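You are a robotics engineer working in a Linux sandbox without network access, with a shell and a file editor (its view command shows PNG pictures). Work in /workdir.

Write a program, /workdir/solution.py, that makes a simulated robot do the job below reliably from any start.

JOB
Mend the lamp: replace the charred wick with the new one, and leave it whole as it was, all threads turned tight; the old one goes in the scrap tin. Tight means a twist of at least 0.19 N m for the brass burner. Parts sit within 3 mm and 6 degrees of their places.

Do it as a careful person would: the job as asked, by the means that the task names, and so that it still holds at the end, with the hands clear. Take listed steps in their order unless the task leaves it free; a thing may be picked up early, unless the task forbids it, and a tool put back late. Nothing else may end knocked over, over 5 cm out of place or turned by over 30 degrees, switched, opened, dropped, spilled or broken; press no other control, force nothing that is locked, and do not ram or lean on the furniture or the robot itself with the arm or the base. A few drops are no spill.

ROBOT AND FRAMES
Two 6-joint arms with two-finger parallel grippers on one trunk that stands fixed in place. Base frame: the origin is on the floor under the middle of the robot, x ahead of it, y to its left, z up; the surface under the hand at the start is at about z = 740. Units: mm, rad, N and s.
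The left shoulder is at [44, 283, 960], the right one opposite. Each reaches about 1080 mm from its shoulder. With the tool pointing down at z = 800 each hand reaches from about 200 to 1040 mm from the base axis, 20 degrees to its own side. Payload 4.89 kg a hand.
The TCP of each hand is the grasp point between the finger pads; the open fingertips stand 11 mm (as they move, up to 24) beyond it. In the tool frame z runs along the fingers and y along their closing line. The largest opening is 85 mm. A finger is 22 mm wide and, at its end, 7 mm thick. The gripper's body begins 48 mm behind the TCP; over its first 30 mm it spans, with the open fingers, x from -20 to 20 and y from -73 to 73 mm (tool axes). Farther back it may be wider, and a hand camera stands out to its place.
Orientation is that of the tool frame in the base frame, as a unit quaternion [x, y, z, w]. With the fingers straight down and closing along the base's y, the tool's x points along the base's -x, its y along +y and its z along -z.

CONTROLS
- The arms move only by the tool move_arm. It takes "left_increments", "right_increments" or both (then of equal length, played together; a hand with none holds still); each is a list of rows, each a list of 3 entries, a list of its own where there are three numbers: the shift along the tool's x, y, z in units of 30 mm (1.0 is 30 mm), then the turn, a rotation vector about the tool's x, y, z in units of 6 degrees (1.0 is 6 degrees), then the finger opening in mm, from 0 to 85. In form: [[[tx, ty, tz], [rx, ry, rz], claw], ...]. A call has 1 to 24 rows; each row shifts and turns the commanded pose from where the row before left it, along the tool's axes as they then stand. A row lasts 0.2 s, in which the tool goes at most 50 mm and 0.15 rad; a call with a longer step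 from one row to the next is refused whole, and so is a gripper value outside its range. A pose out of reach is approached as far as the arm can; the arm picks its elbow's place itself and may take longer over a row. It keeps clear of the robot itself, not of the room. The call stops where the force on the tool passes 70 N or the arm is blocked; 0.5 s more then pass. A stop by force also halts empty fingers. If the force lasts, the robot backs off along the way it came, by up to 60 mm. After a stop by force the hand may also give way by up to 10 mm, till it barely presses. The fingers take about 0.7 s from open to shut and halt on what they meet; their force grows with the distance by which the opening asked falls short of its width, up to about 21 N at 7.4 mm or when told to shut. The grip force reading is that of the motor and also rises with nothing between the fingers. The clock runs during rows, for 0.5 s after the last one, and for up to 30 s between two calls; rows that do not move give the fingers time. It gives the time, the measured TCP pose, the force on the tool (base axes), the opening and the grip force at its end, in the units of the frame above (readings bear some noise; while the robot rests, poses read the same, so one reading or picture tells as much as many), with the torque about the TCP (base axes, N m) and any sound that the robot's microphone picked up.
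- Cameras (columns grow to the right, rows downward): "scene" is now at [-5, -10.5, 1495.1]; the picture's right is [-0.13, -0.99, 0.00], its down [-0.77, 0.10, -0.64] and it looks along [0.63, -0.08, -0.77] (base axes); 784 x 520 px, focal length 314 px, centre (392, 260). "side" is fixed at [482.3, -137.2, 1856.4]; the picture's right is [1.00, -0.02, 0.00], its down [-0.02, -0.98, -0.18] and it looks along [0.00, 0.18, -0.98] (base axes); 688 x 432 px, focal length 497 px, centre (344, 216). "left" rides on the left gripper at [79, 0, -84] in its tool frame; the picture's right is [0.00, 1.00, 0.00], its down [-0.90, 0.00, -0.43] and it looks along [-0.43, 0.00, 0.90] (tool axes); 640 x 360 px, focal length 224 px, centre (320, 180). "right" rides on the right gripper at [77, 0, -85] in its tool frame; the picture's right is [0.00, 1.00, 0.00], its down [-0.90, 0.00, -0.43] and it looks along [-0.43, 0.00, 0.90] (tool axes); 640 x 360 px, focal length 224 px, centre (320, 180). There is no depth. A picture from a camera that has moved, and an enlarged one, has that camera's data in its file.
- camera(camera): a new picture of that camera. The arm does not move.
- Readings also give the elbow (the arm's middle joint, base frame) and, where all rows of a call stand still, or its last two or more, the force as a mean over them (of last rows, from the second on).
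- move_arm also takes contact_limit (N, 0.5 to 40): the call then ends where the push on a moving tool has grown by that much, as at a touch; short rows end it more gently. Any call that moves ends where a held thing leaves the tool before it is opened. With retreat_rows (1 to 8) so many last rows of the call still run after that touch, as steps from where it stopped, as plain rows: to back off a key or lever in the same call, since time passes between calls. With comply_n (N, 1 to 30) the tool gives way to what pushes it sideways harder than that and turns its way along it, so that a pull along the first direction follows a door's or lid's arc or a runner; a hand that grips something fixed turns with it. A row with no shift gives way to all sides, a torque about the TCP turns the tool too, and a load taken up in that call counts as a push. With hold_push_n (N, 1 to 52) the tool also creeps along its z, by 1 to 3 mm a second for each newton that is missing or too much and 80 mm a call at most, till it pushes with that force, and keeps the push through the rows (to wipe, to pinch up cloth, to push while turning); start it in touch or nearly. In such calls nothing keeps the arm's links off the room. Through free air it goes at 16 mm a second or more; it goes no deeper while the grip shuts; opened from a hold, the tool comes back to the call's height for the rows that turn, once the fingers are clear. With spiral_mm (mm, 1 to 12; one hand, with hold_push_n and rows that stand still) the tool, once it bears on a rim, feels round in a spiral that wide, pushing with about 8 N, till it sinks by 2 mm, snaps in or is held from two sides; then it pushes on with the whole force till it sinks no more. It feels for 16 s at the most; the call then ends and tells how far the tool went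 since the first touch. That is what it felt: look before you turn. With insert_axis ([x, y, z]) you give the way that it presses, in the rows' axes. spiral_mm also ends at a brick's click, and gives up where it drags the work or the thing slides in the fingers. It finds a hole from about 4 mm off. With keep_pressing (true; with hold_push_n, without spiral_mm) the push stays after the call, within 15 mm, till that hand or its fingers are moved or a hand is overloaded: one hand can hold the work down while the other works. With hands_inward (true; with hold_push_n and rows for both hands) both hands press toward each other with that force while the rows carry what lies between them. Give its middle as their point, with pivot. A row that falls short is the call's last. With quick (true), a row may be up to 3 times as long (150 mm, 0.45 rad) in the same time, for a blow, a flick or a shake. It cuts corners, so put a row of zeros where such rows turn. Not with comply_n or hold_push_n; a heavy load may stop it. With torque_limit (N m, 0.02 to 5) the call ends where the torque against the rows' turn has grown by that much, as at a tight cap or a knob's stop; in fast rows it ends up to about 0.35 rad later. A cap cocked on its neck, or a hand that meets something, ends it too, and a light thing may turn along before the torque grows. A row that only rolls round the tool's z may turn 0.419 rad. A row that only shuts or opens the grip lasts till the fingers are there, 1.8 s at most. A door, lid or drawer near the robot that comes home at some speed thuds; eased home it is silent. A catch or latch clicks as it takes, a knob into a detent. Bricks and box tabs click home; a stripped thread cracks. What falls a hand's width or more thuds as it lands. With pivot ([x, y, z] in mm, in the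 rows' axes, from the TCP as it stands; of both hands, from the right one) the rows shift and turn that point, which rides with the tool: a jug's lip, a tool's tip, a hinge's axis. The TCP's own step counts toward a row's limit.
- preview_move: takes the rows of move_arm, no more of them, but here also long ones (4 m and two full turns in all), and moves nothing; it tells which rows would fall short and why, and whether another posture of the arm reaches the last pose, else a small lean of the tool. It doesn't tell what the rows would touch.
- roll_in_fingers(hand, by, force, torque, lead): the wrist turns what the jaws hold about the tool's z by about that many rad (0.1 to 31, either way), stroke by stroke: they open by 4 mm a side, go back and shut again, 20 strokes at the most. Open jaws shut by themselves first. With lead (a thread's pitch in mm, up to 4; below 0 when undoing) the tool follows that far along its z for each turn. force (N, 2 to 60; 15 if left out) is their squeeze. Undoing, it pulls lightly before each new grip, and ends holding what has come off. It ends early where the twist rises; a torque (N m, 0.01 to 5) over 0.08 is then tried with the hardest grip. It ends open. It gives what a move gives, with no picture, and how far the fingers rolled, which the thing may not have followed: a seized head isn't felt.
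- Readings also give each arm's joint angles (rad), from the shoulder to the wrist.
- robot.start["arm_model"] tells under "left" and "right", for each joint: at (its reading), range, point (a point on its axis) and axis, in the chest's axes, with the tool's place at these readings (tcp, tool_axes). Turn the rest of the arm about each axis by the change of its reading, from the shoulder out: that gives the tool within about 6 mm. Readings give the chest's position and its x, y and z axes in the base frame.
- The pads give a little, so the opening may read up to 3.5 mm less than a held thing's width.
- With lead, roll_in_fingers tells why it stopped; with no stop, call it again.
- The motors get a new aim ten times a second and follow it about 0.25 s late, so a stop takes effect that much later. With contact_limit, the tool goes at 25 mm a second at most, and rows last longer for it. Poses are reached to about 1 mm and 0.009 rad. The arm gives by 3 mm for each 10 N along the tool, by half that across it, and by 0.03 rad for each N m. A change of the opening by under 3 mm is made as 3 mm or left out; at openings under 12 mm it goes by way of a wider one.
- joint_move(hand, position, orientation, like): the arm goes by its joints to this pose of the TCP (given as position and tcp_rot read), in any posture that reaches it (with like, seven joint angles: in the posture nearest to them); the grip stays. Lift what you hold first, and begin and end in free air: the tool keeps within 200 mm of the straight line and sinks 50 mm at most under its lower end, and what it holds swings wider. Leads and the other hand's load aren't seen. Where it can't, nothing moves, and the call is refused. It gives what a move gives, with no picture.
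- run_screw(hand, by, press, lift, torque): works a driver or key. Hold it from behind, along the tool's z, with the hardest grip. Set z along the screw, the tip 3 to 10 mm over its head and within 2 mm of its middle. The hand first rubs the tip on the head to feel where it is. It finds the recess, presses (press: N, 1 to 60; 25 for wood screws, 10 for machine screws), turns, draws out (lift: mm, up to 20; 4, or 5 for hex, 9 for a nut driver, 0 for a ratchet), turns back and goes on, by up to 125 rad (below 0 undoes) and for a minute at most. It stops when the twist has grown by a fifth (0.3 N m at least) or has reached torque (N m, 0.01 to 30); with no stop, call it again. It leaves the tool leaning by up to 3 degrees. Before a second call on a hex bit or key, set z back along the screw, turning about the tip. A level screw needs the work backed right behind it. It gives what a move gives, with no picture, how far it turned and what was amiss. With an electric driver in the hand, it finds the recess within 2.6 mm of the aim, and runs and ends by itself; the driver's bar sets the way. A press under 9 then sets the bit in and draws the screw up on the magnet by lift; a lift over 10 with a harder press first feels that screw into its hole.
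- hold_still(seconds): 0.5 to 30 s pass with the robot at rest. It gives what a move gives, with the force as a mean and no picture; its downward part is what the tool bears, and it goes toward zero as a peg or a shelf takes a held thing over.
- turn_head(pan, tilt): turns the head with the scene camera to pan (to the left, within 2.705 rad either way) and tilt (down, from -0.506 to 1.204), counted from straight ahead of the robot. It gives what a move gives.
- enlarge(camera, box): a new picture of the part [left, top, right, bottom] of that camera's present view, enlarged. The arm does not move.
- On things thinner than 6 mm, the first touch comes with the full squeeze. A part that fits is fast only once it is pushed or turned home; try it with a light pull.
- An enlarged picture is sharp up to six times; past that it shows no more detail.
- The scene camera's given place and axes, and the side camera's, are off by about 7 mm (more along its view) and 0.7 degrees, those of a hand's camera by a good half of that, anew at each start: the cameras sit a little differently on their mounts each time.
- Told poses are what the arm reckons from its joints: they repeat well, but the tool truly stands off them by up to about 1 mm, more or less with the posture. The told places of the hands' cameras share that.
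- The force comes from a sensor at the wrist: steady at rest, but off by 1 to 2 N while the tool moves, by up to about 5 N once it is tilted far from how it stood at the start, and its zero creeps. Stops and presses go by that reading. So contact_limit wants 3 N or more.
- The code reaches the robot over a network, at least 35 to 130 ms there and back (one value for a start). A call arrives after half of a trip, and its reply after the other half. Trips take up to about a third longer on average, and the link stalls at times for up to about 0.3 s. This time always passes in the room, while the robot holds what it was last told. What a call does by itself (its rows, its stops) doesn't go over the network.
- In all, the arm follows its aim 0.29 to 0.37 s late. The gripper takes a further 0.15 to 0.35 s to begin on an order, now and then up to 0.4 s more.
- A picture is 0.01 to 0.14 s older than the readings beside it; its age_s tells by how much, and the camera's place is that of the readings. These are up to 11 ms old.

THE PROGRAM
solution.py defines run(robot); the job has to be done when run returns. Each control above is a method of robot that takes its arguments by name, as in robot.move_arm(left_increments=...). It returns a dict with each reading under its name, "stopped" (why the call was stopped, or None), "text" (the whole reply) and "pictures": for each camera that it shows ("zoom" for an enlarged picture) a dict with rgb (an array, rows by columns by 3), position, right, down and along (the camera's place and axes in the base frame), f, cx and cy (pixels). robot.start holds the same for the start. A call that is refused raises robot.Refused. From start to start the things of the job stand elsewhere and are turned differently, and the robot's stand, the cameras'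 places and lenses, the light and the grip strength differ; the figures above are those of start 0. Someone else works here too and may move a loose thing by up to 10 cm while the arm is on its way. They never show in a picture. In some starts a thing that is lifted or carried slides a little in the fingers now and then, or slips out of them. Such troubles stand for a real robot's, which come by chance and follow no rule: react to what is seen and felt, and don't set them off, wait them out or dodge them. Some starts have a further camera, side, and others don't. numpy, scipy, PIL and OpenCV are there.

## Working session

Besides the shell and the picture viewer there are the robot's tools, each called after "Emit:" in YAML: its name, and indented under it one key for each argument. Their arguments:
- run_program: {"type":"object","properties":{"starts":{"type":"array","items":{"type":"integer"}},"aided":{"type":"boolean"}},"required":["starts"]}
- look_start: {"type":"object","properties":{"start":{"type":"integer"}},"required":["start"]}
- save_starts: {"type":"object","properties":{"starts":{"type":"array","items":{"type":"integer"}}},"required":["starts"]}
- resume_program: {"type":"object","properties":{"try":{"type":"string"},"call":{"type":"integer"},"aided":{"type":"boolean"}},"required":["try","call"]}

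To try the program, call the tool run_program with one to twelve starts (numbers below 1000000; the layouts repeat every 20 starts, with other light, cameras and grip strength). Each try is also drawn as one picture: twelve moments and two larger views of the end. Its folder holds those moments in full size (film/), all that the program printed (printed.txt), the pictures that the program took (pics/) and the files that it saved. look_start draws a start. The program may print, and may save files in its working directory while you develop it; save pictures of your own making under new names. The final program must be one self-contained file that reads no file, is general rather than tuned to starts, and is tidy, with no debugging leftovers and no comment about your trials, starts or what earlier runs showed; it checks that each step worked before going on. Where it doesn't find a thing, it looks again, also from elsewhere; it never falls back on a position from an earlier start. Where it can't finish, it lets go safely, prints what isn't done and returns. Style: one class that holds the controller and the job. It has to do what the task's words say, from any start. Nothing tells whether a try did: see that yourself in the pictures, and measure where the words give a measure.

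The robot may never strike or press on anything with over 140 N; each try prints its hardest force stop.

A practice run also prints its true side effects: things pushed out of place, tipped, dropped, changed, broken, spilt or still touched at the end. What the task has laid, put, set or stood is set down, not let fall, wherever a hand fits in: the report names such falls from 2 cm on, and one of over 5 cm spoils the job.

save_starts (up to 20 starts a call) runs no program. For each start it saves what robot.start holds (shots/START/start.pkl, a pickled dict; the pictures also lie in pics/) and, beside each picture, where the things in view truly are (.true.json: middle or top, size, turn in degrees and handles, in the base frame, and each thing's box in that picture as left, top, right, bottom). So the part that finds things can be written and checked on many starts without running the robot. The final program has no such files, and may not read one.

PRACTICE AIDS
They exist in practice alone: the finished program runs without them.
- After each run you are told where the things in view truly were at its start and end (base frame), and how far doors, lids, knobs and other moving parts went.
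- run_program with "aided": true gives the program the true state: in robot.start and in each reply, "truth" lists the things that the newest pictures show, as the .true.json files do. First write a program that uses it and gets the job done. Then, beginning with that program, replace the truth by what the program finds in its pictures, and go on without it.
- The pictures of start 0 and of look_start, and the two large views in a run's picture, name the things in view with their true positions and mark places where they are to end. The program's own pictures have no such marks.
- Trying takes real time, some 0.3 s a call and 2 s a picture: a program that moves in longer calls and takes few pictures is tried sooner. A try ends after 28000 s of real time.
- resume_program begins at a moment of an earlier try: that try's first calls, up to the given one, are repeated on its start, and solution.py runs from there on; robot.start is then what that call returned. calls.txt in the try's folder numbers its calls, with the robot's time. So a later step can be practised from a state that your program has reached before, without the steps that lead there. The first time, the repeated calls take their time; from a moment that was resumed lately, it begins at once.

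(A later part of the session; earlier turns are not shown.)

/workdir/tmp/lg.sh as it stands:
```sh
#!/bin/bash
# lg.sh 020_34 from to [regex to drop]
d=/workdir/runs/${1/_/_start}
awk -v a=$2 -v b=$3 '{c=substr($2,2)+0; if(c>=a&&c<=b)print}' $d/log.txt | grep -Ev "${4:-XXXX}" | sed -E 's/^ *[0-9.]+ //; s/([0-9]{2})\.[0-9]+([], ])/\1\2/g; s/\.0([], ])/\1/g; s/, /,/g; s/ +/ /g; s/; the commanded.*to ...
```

Emit:
run_program:
  starts: [142,62,67,58,87,78,60,61,63,64,65,66]
  aided: true

```text
start 142: the program ran to its end; ended at 259 s after 138 calls; force stops 0; side effects: none; picture: runs/034_start142/film.png
truly, at the start (base frame, mm): oil lamp font middle [685.0, 79.0, 797.0], turned -36.0 degrees; wick middle [484.0, 110.0, 755.0], turned 130.0 degrees; glass chimney middle [685.0, 79.0, 896.0], turned -36.0 degrees; milk glass shade middle [685.0, 79.0, 890.0], turned -36.0 degrees; brass burner middle [685.0, 79.0, 842.0], turned -36.0 degrees; scrap tin top [853.0, -109.0, 744.0], turned -22.0 degrees; lamp leaflet middle [718.0, 377.0, 873.0], turned -45.0 degrees
truly, at the end (base frame, mm): oil lamp font middle [685.0, 79.0, 797.0], turned -36.0 degrees; wick middle [484.0, 110.0, 755.0], turned 130.0 degrees; glass chimney middle [694.0, 194.0, 766.0], turned 24.0 degrees; milk glass shade middle [440.0, 264.0, 792.0], turned -36.0 degrees; brass burner middle [685.0, 79.0, 842.0], turned -36.0 degrees; charred wick middle [685.0, 79.0, 842.0], turned -36.0 degrees; scrap tin top [853.0, -109.0, 744.0], turned -22.0 degrees; lamp leaflet middle [723.0, 382.0, 873.0], turned -44.0 degrees
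Setback: the chimney slipped out of the fingers.
Setback: the chimney is not where it was.
Setback: there is nothing under the chimney.
Setback: there is no place to set the chimney down.
Stopped: there is no place to set the chimney down. Not done: the new wick is not fitted; the burner is not fitted; the chimney is not fitted; the shade is not fitted; the charred wick is not in the tin.
real 469 s, cpu 61 s, robot 259 s, pics 62, calls 138

start 62: the program ran to its end; ended at 458 s after 250 calls; force stops 0; side effects: none; picture: runs/034_start62/film.png
truly, at the start (base frame, mm): oil lamp font middle [685.0, 79.0, 797.0], turned -36.0 degrees; wick middle [484.0, 110.0, 755.0], turned 130.0 degrees; glass chimney middle [685.0, 79.0, 896.0], turned -36.0 degrees; milk glass shade middle [685.0, 79.0, 890.0], turned -36.0 degrees; brass burner middle [685.0, 79.0, 842.0], turned -36.0 degrees; scrap tin top [853.0, -109.0, 744.0], turned -22.0 degrees; lamp leaflet middle [718.0, 377.0, 873.0], turned -45.0 degrees; gold star middle [866.0, 583.0, 780.0], turned 135.0 degrees; small frosted bulb middle [912.0, 537.0, 775.0], turned 45.0 degrees
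truly, at the end (base frame, mm): oil lamp font middle [686.0, 78.0, 797.0], turned -37.0 degrees; wick middle [686.0, 78.0, 842.0], turned 128.0 degrees; glass chimney middle [686.0, 78.0, 896.0], turned -30.0 degrees; milk glass shade middle [687.0, 78.0, 891.0], turned -35.0 degrees; brass burner middle [686.0, 78.0, 843.0], turned 55.0 degrees; charred wick middle [853.0, -108.0, 759.0], turned -35.0 degrees; scrap tin top [853.0, -109.0, 744.0], turned -22.0 degrees; lamp leaflet middle [718.0, 377.0, 873.0], turned -45.0 degrees; scrap tin middle [853.0, -109.0, 751.0], turned -22.0 degrees; tree leaflet middle [1022.0, 76.0, 873.0], turned 135.0 degrees
Setback: the chimney slipped out of the fingers.
The lamp is mended.
real 766 s, cpu 41 s, robot 458 s, pics 81, calls 250

start 67: the program ran to its end; ended at 1448 s after 847 calls; force stops 0; side effects: none; picture: runs/034_start67/film.png
truly, at the start (base frame, mm): oil lamp font middle [828.0, 86.0, 797.0], turned -40.0 degrees; wick middle [656.0, -28.0, 755.0], turned 109.0 degrees; glass chimney middle [828.0, 86.0, 896.0], turned -40.0 degrees; milk glass shade middle [828.0, 86.0, 890.0], turned -40.0 degrees; brass burner middle [828.0, 86.0, 842.0], turned -40.0 degrees; scrap tin top [877.0, -103.0, 744.0], turned -138.0 degrees; lamp leaflet middle [930.0, 306.0, 873.0], turned -45.0 degrees; scrap tin middle [877.0, -103.0, 751.0], turned -138.0 degrees
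truly, at the end (base frame, mm): oil lamp font middle [828.0, 86.0, 797.0], turned -40.0 degrees; wick middle [656.0, -28.0, 755.0], turned 109.0 degrees; glass chimney middle [696.0, 80.0, 805.0], turned -40.0 degrees; milk glass shade middle [561.0, 127.0, 792.0], turned -30.0 degrees; brass burner middle [717.0, 251.0, 765.0], turned -35.0 degrees; charred wick middle [827.0, 87.0, 842.0], turned -39.0 degrees; scrap tin top [877.0, -103.0, 744.0], turned -138.0 degrees
Setback: the shade slipped out of the fingers.
Setback: the burner slipped out of the fingers.
Stopped: the parts do not stay in their places. Not done: the new wick is not fitted; the burner is not fitted; the chimney is not fitted; the shade is not fitted; the charred wick is not in the tin.
real 2504 s, cpu 126 s, robot 1448 s, pics 289, calls 847

start 58: the program ran to its end; ended at 676 s after 353 calls; force stops 0; side effects: ol shade broken; ol wick old was dropped, not set down; picture: runs/034_start58/film.png
truly, at the start (base frame, mm): oil lamp font middle [575.0, 106.0, 797.0], turned -14.0 degrees; wick middle [390.0, 113.0, 755.0], turned 31.0 degrees; glass chimney middle [575.0, 106.0, 896.0], turned -14.0 degrees; milk glass shade middle [575.0, 106.0, 890.0], turned -14.0 degrees; brass burner middle [575.0, 106.0, 842.0], turned -14.0 degrees; scrap tin top [759.0, -154.0, 744.0], turned -6.0 degrees; lamp leaflet middle [718.0, 377.0, 873.0], turned -45.0 degrees; scrap tin middle [759.0, -154.0, 751.0], turned -6.0 degrees
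truly, at the end (base frame, mm): oil lamp font middle [575.0, 106.0, 797.0], turned -14.0 degrees; wick middle [390.0, 113.0, 755.0], turned 31.0 degrees; glass chimney middle [752.0, 64.0, 805.0], turned -14.0 degrees; milk glass shade middle [-3130.0, 6670.0, -59992.0], turned -22.0 degrees; brass burner middle [496.0, 272.0, 764.0], turned 76.0 degrees; charred wick middle [637.0, 54.0, 752.0], turned -19.0 degrees; scrap tin top [759.0, -154.0, 744.0], turned -6.0 degrees; scrap tin middle [759.0, -154.0, 751.0], turned -6.0 degrees
Setback: the charred wick slipped out of the fingers.
Setback: the shade slipped out of the fingers.
Setback: cannot find the shade.
Setback: cannot find the shade.
Stopped: cannot find the shade. Not done: the new wick is not fitted; the burner is not fitted; the chimney is not fitted; the shade is not fitted; the charred wick is not in the tin.
real 1296 s, cpu 342 s, robot 676 s, pics 220, calls 353

start 87: the program ran to its end; ended at 372 s after 219 calls; force stops 0; side effects: none; picture: runs/034_start87/film.png
truly, at the start (base frame, mm): oil lamp font middle [828.0, 86.0, 797.0], turned -40.0 degrees; wick middle [656.0, -28.0, 755.0], turned 109.0 degrees; glass chimney middle [828.0, 86.0, 896.0], turned -40.0 degrees; milk glass shade middle [828.0, 86.0, 890.0], turned -40.0 degrees; brass burner middle [828.0, 86.0, 842.0], turned -40.0 degrees; scrap tin top [877.0, -103.0, 744.0], turned -138.0 degrees; lamp leaflet middle [930.0, 306.0, 873.0], turned -45.0 degrees
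truly, at the end (base frame, mm): oil lamp font middle [828.0, 86.0, 797.0], turned -40.0 degrees; wick middle [828.0, 86.0, 842.0], turned 110.0 degrees; glass chimney middle [828.0, 85.0, 896.0], turned -37.0 degrees; milk glass shade middle [827.0, 85.0, 891.0], turned -40.0 degrees; brass burner middle [828.0, 86.0, 843.0], turned 61.0 degrees; charred wick middle [873.0, -104.0, 759.0], turned -38.0 degrees; scrap tin top [877.0, -103.0, 744.0], turned -138.0 degrees; lamp leaflet middle [930.0, 306.0, 873.0], turned -45.0 degrees; scrap tin middle [877.0, -103.0, 751.0], turned -138.0 degrees
The lamp is mended.
real 681 s, cpu 28 s, robot 372 s, pics 69, calls 219

start 78: the program ran to its end; ended at 502 s after 273 calls; force stops 0; side effects: none; picture: runs/034_start78/film.png
truly, at the start (base frame, mm): oil lamp font middle [575.0, 106.0, 797.0], turned -14.0 degrees; wick middle [390.0, 113.0, 755.0], turned 31.0 degrees; glass chimney middle [575.0, 106.0, 896.0], turned -14.0 degrees; milk glass shade middle [575.0, 106.0, 890.0], turned -14.0 degrees; brass burner middle [575.0, 106.0, 842.0], turned -14.0 degrees; scrap tin top [759.0, -154.0, 744.0], turned -6.0 degrees; lamp leaflet middle [718.0, 377.0, 873.0], turned -45.0 degrees; scrap tin middle [759.0, -154.0, 751.0], turned -6.0 degrees
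truly, at the end (base frame, mm): oil lamp font middle [572.0, 106.0, 797.0], turned -8.0 degrees; wick middle [573.0, 106.0, 842.0], turned -67.0 degrees; glass chimney middle [573.0, 106.0, 896.0], turned -15.0 degrees; milk glass shade middle [573.0, 106.0, 891.0], turned -13.0 degrees; brass burner middle [572.0, 106.0, 843.0], turned 64.0 degrees; charred wick middle [759.0, -156.0, 759.0], turned -10.0 degrees; scrap tin top [759.0, -154.0, 744.0], turned -6.0 degrees; lamp leaflet middle [718.0, 377.0, 873.0], turned -45.0 degrees
Setback: the new wick slipped out of the fingers.
The lamp is mended.
real 859 s, cpu 36 s, robot 502 s, pics 87, calls 273

start 60: the program ran to its end; ended at 614 s after 314 calls; force stops 0; side effects: none; picture: runs/034_start60/film.png
truly, at the start (base frame, mm): oil lamp font middle [538.0, -63.0, 797.0], turned -9.0 degrees; wick middle [459.0, 134.0, 755.0], turned -170.0 degrees; glass chimney middle [538.0, -63.0, 896.0], turned -9.0 degrees; milk glass shade middle [538.0, -63.0, 890.0], turned -9.0 degrees; brass burner middle [538.0, -63.0, 842.0], turned -9.0 degrees; scrap tin top [676.0, -242.0, 744.0], turned -119.0 degrees; scrap tin middle [676.0, -242.0, 751.0], turned -119.0 degrees; scrolled arm middle [633.0, -557.0, 781.0], turned 0.0 degrees; brass stem middle [495.0, -530.0, 762.0], turned -90.0 degrees; tree leaflet middle [876.0, -219.0, 873.0], turned 90.0 degrees; scrolled arm middle [633.0, -599.0, 781.0], turned 0.0 degrees
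truly, at the end (base frame, mm): oil lamp font middle [539.0, -63.0, 797.0], turned -9.0 degrees; wick middle [540.0, -63.0, 842.0], turned -174.0 degrees; glass chimney middle [540.0, -63.0, 896.0], turned -10.0 degrees; milk glass shade middle [539.0, -63.0, 890.0], turned -9.0 degrees; brass burner middle [539.0, -63.0, 842.0], turned 76.0 degrees; charred wick middle [674.0, -242.0, 759.0], turned -9.0 degrees; scrap tin top [676.0, -242.0, 744.0], turned -119.0 degrees; scrap tin middle [676.0, -242.0, 751.0], turned -119.0 degrees
Setback: the new wick slipped out of the fingers.
Setback: the new wick does not get over its place.
Setback: the burner is not where it was.
The lamp is mended.
real 1016 s, cpu 65 s, robot 614 s, pics 103, calls 314

start 61: the program ran to its end; ended at 530 s after 248 calls; force stops 0; side effects: none; picture: runs/034_start61/film.png
truly, at the start (base frame, mm): oil lamp font middle [754.0, 270.0, 797.0], turned -81.0 degrees; wick middle [866.0, 409.0, 755.0], turned 35.0 degrees; glass chimney middle [754.0, 270.0, 896.0], turned -81.0 degrees; milk glass shade middle [754.0, 270.0, 890.0], turned -81.0 degrees; brass burner middle [754.0, 270.0, 842.0], turned -81.0 degrees; scrap tin top [727.0, 39.0, 744.0], turned 169.0 degrees; scrap tin middle [727.0, 39.0, 751.0], turned 169.0 degrees
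truly, at the end (base frame, mm): oil lamp font middle [754.0, 270.0, 797.0], turned -81.0 degrees; wick middle [866.0, 409.0, 755.0], turned 35.0 degrees; glass chimney middle [789.0, 507.0, 766.0], turned 3.0 degrees; milk glass shade middle [624.0, 201.0, 792.0], turned -77.0 degrees; brass burner middle [754.0, 270.0, 842.0], turned -81.0 degrees; charred wick middle [754.0, 270.0, 842.0], turned -81.0 degrees; scrap tin top [727.0, 39.0, 744.0], turned 169.0 degrees; lamp leaflet middle [1024.0, 359.0, 873.0], turned -90.0 degrees
Setback: the shade slipped out of the fingers.
Setback: the chimney slipped out of the fingers.
Setback: cannot find the chimney.
Setback: cannot find the chimney.
Stopped: cannot find the chimney. Not done: the new wick is not fitted; the burner is not fitted; the chimney is not fitted; the shade is not fitted; the charred wick is not in the tin.
real 1047 s, cpu 317 s, robot 530 s, pics 162, calls 248

start 63: the program ran to its end; ended at 400 s after 226 calls; force stops 0; side effects: none; picture: runs/034_start63/film.png
truly, at the start (base frame, mm): oil lamp font middle [659.0, 200.0, 797.0], turned -103.0 degrees; wick middle [619.0, 341.0, 755.0], turned -64.0 degrees; glass chimney middle [659.0, 200.0, 896.0], turned -103.0 degrees; milk glass shade middle [659.0, 200.0, 890.0], turned -103.0 degrees; brass burner middle [659.0, 200.0, 842.0], turned -103.0 degrees; scrap tin top [630.0, -193.0, 744.0], turned -77.0 degrees; scrap tin middle [630.0, -193.0, 751.0], turned -77.0 degrees
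truly, at the end (base frame, mm): oil lamp font middle [658.0, 201.0, 797.0], turned -102.0 degrees; wick middle [658.0, 201.0, 842.0], turned -69.0 degrees; glass chimney middle [659.0, 201.0, 896.0], turned -104.0 degrees; milk glass shade middle [659.0, 201.0, 890.0], turned -103.0 degrees; brass burner middle [658.0, 201.0, 842.0], turned -15.0 degrees; charred wick middle [630.0, -192.0, 759.0], turned -103.0 degrees; scrap tin top [630.0, -193.0, 744.0], turned -77.0 degrees; lamp leaflet middle [974.0, 309.0, 873.0], turned -90.0 degrees; brass stem middle [595.0, -430.0, 762.0], turned -90.0 degrees; ruby bead middle [595.0, -497.0, 754.0], turned -90.0 degrees
The lamp is mended.
real 729 s, cpu 30 s, robot 400 s, pics 71, calls 226

start 64: the program ran to its end; ended at 525 s after 297 calls; force stops 0; side effects: none; picture: runs/034_start64/film.png
truly, at the start (base frame, mm): oil lamp font middle [804.0, 82.0, 797.0], turned -45.0 degrees; wick middle [601.0, -14.0, 755.0], turned -121.0 degrees; glass chimney middle [804.0, 82.0, 896.0], turned -45.0 degrees; milk glass shade middle [804.0, 82.0, 890.0], turned -45.0 degrees; brass burner middle [804.0, 82.0, 842.0], turned -45.0 degrees; scrap tin top [729.0, -89.0, 744.0], turned 13.0 degrees; scrap tin middle [729.0, -89.0, 751.0], turned 13.0 degrees; brass stem middle [645.0, -530.0, 762.0], turned -90.0 degrees
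truly, at the end (base frame, mm): oil lamp font middle [805.0, 82.0, 797.0], turned -47.0 degrees; wick middle [805.0, 82.0, 842.0], turned -113.0 degrees; glass chimney middle [804.0, 82.0, 896.0], turned -39.0 degrees; milk glass shade middle [806.0, 81.0, 891.0], turned -45.0 degrees; brass burner middle [805.0, 82.0, 843.0], turned 46.0 degrees; charred wick middle [728.0, -88.0, 759.0], turned -44.0 degrees; scrap tin top [729.0, -89.0, 744.0], turned 13.0 degrees; lamp leaflet middle [1024.0, 209.0, 873.0], turned -90.0 degrees; scrap tin middle [729.0, -89.0, 751.0], turned 13.0 degrees
Setback: the new wick slipped out of the fingers.
Setback: the burner slipped out of the fingers.
Setback: the chimney slipped out of the fingers.
The lamp is mended.
real 894 s, cpu 52 s, robot 525 s, pics 101, calls 297

start 65: the program ran to its end; ended at 719 s after 432 calls; force stops 0; side effects: none; picture: runs/034_start65/film.png
truly, at the start (base frame, mm): oil lamp font middle [655.0, 243.0, 797.0], turned -135.0 degrees; wick middle [739.0, 355.0, 755.0], turned -106.0 degrees; glass chimney middle [655.0, 243.0, 896.0], turned -135.0 degrees; milk glass shade middle [655.0, 243.0, 890.0], turned -135.0 degrees; brass burner middle [655.0, 243.0, 842.0], turned -135.0 degrees; scrap tin top [703.0, -97.0, 744.0], turned -108.0 degrees
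truly, at the end (base frame, mm): oil lamp font middle [654.0, 243.0, 797.0], turned -135.0 degrees; wick middle [654.0, 243.0, 842.0], turned -115.0 degrees; glass chimney middle [654.0, 242.0, 896.0], turned -136.0 degrees; milk glass shade middle [655.0, 243.0, 891.0], turned -135.0 degrees; brass burner middle [654.0, 243.0, 843.0], turned -41.0 degrees; charred wick middle [698.0, -98.0, 756.0], turned -90.0 degrees; scrap tin top [700.0, -96.0, 744.0], turned -108.0 degrees; lamp leaflet middle [958.0, 311.0, 873.0], turned -90.0 degrees; brass stem middle [595.0, -430.0, 762.0], turned -90.0 degrees; ruby bead middle [595.0, -497.0, 754.0], turned -90.0 degrees
Setback: the chimney slipped out of the fingers.
Setback: the charred wick slipped out of the fingers.
Setback: the hand met something on its way.
Setback: the charred wick is not where it was put.
Setback: the hand met something on its way.
Setback: the hand met something on its way.
Setback: the new wick slipped out of the fingers.
The lamp is mended.
real 1128 s, cpu 61 s, robot 718 s, pics 165, calls 432

start 66: the program ran to its end; ended at 639 s after 349 calls; force stops 0; side effects: none; picture: runs/034_start66/film.png
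truly, at the start (base frame, mm): oil lamp font middle [576.0, 54.0, 797.0], turned -112.0 degrees; wick middle [685.0, 230.0, 755.0], turned -82.0 degrees; glass chimney middle [576.0, 54.0, 896.0], turned -112.0 degrees; milk glass shade middle [576.0, 54.0, 890.0], turned -112.0 degrees; brass burner middle [576.0, 54.0, 842.0], turned -112.0 degrees; scrap tin top [550.0, -133.0, 744.0], turned -39.0 degrees; scrap tin middle [550.0, -133.0, 751.0], turned -39.0 degrees
truly, at the end (base frame, mm): oil lamp font middle [577.0, 53.0, 797.0], turned -114.0 degrees; wick middle [577.0, 53.0, 842.0], turned -78.0 degrees; glass chimney middle [578.0, 54.0, 896.0], turned -115.0 degrees; milk glass shade middle [577.0, 53.0, 891.0], turned -161.0 degrees; brass burner middle [577.0, 53.0, 843.0], turned 163.0 degrees; charred wick middle [549.0, -133.0, 759.0], turned -98.0 degrees; scrap tin top [550.0, -133.0, 744.0], turned -39.0 degrees; scrap tin middle [550.0, -133.0, 751.0], turned -39.0 degrees; lamp leaflet middle [874.0, 159.0, 873.0], turned -90.0 degrees
Setback: the shade slipped out of the fingers.
Setback: the shade is not where it was put.
Setback: the burner slipped out of the fingers.
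Setback: the new wick slipped out of the fingers.
Setback: the chimney slipped out of the fingers.
The lamp is mended.
real 1042 s, cpu 74 s, robot 639 s, pics 119, calls 349
```

```bash
cd /workdir/tmp && ./lg.sh 034_142 46 138 "> check_load|search p|grip [0-9]|sight p.*q 0\.[6-9]" | cut -c1-175 | head -60
```

```text
c49 > lower [600,224,740] [0,0,1]
c50 INJECT chimney
c50 SOUND heard: thud
c50 RAISE the chimney slipped out of the fingers
c50 > recover chimney
c51 > locate chimney
c63 fit chimney confirm p31 [8,6,0.15] q 0.26 c [628,133,893] d [-3,12,4.7] tilt 57 ERR [62,-143,127] ttilt 98
c65 fit chimney confirm p32 [8,6,0.15] q 0.48 c [562,283,772] d [-2.7,7,19] tilt 91 ERR [-4,6.7,6.4] ttilt 98
c65 FOUND chimney [562,283,772] axis [-1,-0.07,-0.03] truth [566,277,766] 98 stack 2
c73 > bring chimney set_aside
c73 < plan chimney [[600,224,740],[0,0,1]] = None
c73 < plan chimney [[512,8,740],[0,0,1]] = None
c73 < plan chimney [[584,176,740],[0,0,1]] = None
c73 < plan chimney [[608,-80,740],[0,0,1]] = None
c73 < plan chimney [[592,200,740],[0,0,1]] = None
c73 < plan chimney [[512,8,740],[0,0,1]] = None
c73 < plan chimney [[552,-24,740],[0,0,1]] = None
c73 < plan chimney [[608,248,740],[0,0,1]] = None
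c73 < plan chimney [[832,-304,740],[0,0,1]] = None
c73 < plan chimney [[592,200,740],[0,0,1]] = None
c73 < plan chimney [[512,8,740],[0,0,1]] = None
c73 < plan chimney [[552,-24,740],[0,0,1]] = None
c73 < plan chimney [[645,178,777],[-0.7,0.7,-0.15]] = ['left',-0.14,-1.7]
c73 > pick chimney left -0.14 -1.7
c76 fit chimney sight p37 [15,6,0.15] q 0.36 c [564,281,772] d [1.9,-3.3,9.1] tilt 99 ERR [-1.3,4.2,6.8] ttilt 98
c79 fit chimney sight p38 [8,6,0.15] q 0.38 c [554,273,776] d [-12,-18,12] tilt 108 ERR [-11,-3.8,10] ttilt 98
c82 fit chimney sight p39 [8,6,0.15] q 0.25 c [545,277,779] d [-13,14,13] tilt 117 ERR [-21,5.9,13] ttilt 98
c82 RAISE the chimney is not where it was
c82 > recover chimney
c83 > locate chimney
c89 fit chimney confirm p42 [8,6,0.15] q 0.7 c [565,273,764] d [0.01,-0.86,0.48] tilt 97 ERR [-0.6,0.3,-1.7] ttilt 98
c89 FOUND chimney [565,273,764] axis [-0.99,0.09,-0.12] truth [566,273,766] 98 stack 2
c97 > bring chimney set_aside
c97 < plan chimney [[600,224,740],[0,0,1]] = None
c97 < plan chimney [[512,8,740],[0,0,1]] = None
c97 < plan chimney [[584,176,740],[0,0,1]] = None
c97 < plan chimney [[592,280,740],[0,0,1]] = None
c97 < plan chimney [[592,200,740],[0,0,1]] = None
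c97 < plan chimney [[512,8,740],[0,0,1]] = None
c97 < plan chimney [[552,-24,740],[0,0,1]] = None
c97 < plan chimney [[608,248,740],[0,0,1]] = None
c97 < plan chimney [[832,-304,740],[0,0,1]] = None
c97 < plan chimney [[592,200,740],[0,0,1]] = None
c97 < plan chimney [[512,8,740],[0,0,1]] = None
c97 < plan chimney [[552,-24,740],[0,0,1]] = None
c97 < plan chimney [[645,178,777],[-0.7,0.7,-0.15]] = ['left',-0.51,-1.96]
c97 > pick chimney left -0.51 -1.96
c103 fit chimney sight p48 [8,6,0.15] q 0.5 c [566,273,760] d [1.1,1.9,-5.3] tilt 97 ERR [0.4,0.7,-6] ttilt 98
c104 STOP row 3 (left hand): touch [538,268,773] F [0.8,-1.2,1.5] Tz 0.04 w 59.6
c106 fit chimney sight p49 [8,6,0.15] q 0.49 c [567,276,754] d [1.1,2.7,-5.4] tilt 97 ERR [1.5,4,-11] ttilt 98
c107 > lower [645,178,777] [-0.7,0.7,-0.15]
c110 fit chimney check_load p50 [10,10,0.2] q 0.5 c [603,224,808] d [2.6,1.3,-2.6] tilt 99 ERR [4,1.2,-14] ttilt 99
c111 fit chimney check_load p51 [10,10,0.2] q 0.48 c [604,224,799] d [3.7,0.4,3.1] tilt 98 ERR [5.7,1.2,-22] ttilt 99
c112 fit chimney check_load p52 [10,10,0.2] q 0.52 c [611,224,769] d [11,1.2,-13] tilt 98 ERR [12,1.3,-52] ttilt 99
c114 RAISE there is nothing under the chimney
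c114 > recover chimney
c123 > lower [592,232,740] [0,0,1]
c123 > lower [544,-16,740] [0,0,1]
c123 > lower [640,248,740] [0,0,1]
c123 > lower [568,184,740] [0,0,1]
```

```bash
cd /workdir/tmp && n=$(grep "INJECT burner" ../runs/034_start67/log.txt | head -1 | awk '{print substr($2,2)}'); ./lg.sh 034_67 $n $((n+62)) "> check_load|grip [0-9]|> let_go|STOP" | cut -c1-175 | head -48
```

```text
c107 INJECT burner
c107 RAISE the burner slipped out of the fingers
c107 > recover burner
c108 > locate burner
c111 fit burner search p40 [18,14,0.3] q 0.37 c [818,86,842] d [-15,-2.9,-11] tilt 14 ERR [101,-164,77] ttilt 180
c112 fit burner search p41 [10,10,0.25] q 0.82 c [717,251,762] d [-0.1,1.1,-2.1] tilt 179 ERR [0.4,0.3,-2.6] ttilt 180
c114 fit burner confirm p42 [8,6,0.15] q 0.84 c [717,251,763] d [0.02,-0.05,0.85] tilt 179 ERR [0.7,0.6,-1.8] ttilt 180
c114 FOUND burner [717,251,763] axis [0,0.01,-1] truth [717,251,765] 180 stack 1
c116 fit tin sight p43 [15] q 0.68 c [876,-102,751] d [0,0,0] tilt 0 ERR [-0.5,0.5,0] ttilt 0
c118 fit new wick sight p44 [15] q 0.71 c [657,-27,755] d [0.12,0.06,0] tilt 0 ERR [0.97,0.57,0] ttilt 0
c120 fit chimney sight p45 [15] q 0.76 c [696,80,805] d [-0.33,0.42,0] tilt 0 ERR [0.54,0.54,0] ttilt 0
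c122 fit shade sight p46 [15] q 0.92 c [574,118,792] d [0.21,-0.08,0] tilt 0 ERR [0.78,-0.12,0.5] ttilt 0
c124 fit charred wick sight p47 [15] q 0.74 c [827,87,842] d [0.05,0.56,0] tilt 0 ERR [0.52,0.3,0] ttilt 0
c124 > bring burner set_aside
c124 < plan burner [[712,240,740],[0,0,1]] = None
c124 < plan burner [[664,224,740],[0,0,1]] = None
c124 < plan burner [[760,224,740],[0,0,1]] = None
c124 < plan burner [[720,184,740],[0,0,1]] = None
c124 < plan shade [[592,168,740],[0,0,1]] = ['left',0.79,0]
c124 > pick shade left 0.79 0.0
c127 fit shade sight p48 [15] q 0.85 c [574,119,792] d [-0.56,0.24,0] tilt 0 ERR [0.21,0.12,0.5] ttilt 0
c129 fit shade sight p49 [8] q 0.56 c [574,119,792] d [-0,-0.07,0] tilt 0 ERR [0.21,0.05,0.5] ttilt 0
c131 fit shade sight p50 [8] q 0.52 c [574,119,792] d [-0.25,0.21,0] tilt 0 ERR [-0.04,0.26,-0.5] ttilt 0
c132 > lower [592,168,740] [0,0,1]
c135 fit shade check_load p51 [10,10,0.2] q 0.53 c [592,167,822] d [-0.44,-0.08,-0.07] tilt 0.1 ERR [-0.76,0.46,-0.37] ttilt 0
c136 fit shade check_load p52 [10,10,0.2] q 0.4 c [592,167,818] d [-0.6,-0.8,11] tilt 1.33 ERR [0.9,0.6,-4.2] ttilt 0
c138 at [592,167,844] F [0.2,0.2,-1.5]
c141 fit shade let_go p53 [6,6,0.12] q 0.83 c [592,167,792] d [0.47,-0.13,-0.02] tilt 0.04 ERR [0.46,0.9,0.48] ttilt 0
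c141 > bring burner set_aside
c141 < plan burner [[720,240,740],[0,0,1]] = None
c141 < plan burner [[768,224,740],[0,0,1]] = None
c141 < plan shade [[560,128,740],[0,0,1]] = ['left',0.79,0]
c141 > pick shade left 0.79 0.0
c145 fit shade sight p54 [15] q 0.86 c [592,167,792] d [-0.06,0.04,0] tilt 0 ERR [0.41,0.91,0.5] ttilt 0
c147 fit shade sight p55 [8] q 0.59 c [592,167,792] d [-0.16,-0.16,0] tilt 0 ERR [0.25,0.76,0.5] ttilt 0
c149 fit shade sight p56 [8] q 0.53 c [592,167,792] d [-0.07,-0.05,0] tilt 0 ERR [0.18,0.7,-0.5] ttilt 0
c150 > lower [560,128,740] [0,0,1]
c153 fit shade check_load p57 [10,10,0.2] q 0.54 c [558,127,823] d [-0.35,0.01,0.03] tilt 0.09 ERR [-0.41,0.87,0.13] ttilt 0
c154 fit shade check_load p58 [10,10,0.2] q 0.39 c [559,128,818] d [-0.6,-0.4,10] tilt 1.49 ERR [0.2,1.4,-4.1] ttilt 0
c156 at [560,127,843] F [-0.1,0.6,-1.5]
c159 fit shade let_go p59 [6,6,0.12] q 0.85 c [560,127,792] d [0.42,-0.13,-0.02] tilt 0.03 ERR [0.41,0.9,0.47] ttilt 0
c159 > bring burner set_aside
c159 < plan burner [[712,240,740],[0,0,1]] = None
c159 < plan burner [[664,224,740],[0,0,1]] = None
c159 < plan burner [[760,224,740],[0,0,1]] = None
c159 < plan burner [[720,184,740],[0,0,1]] = None
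c159 < plan burner [[672,208,740],[0,0,1]] = None
c159 < plan burner [[672,208,740],[0,0,1]] = None
```

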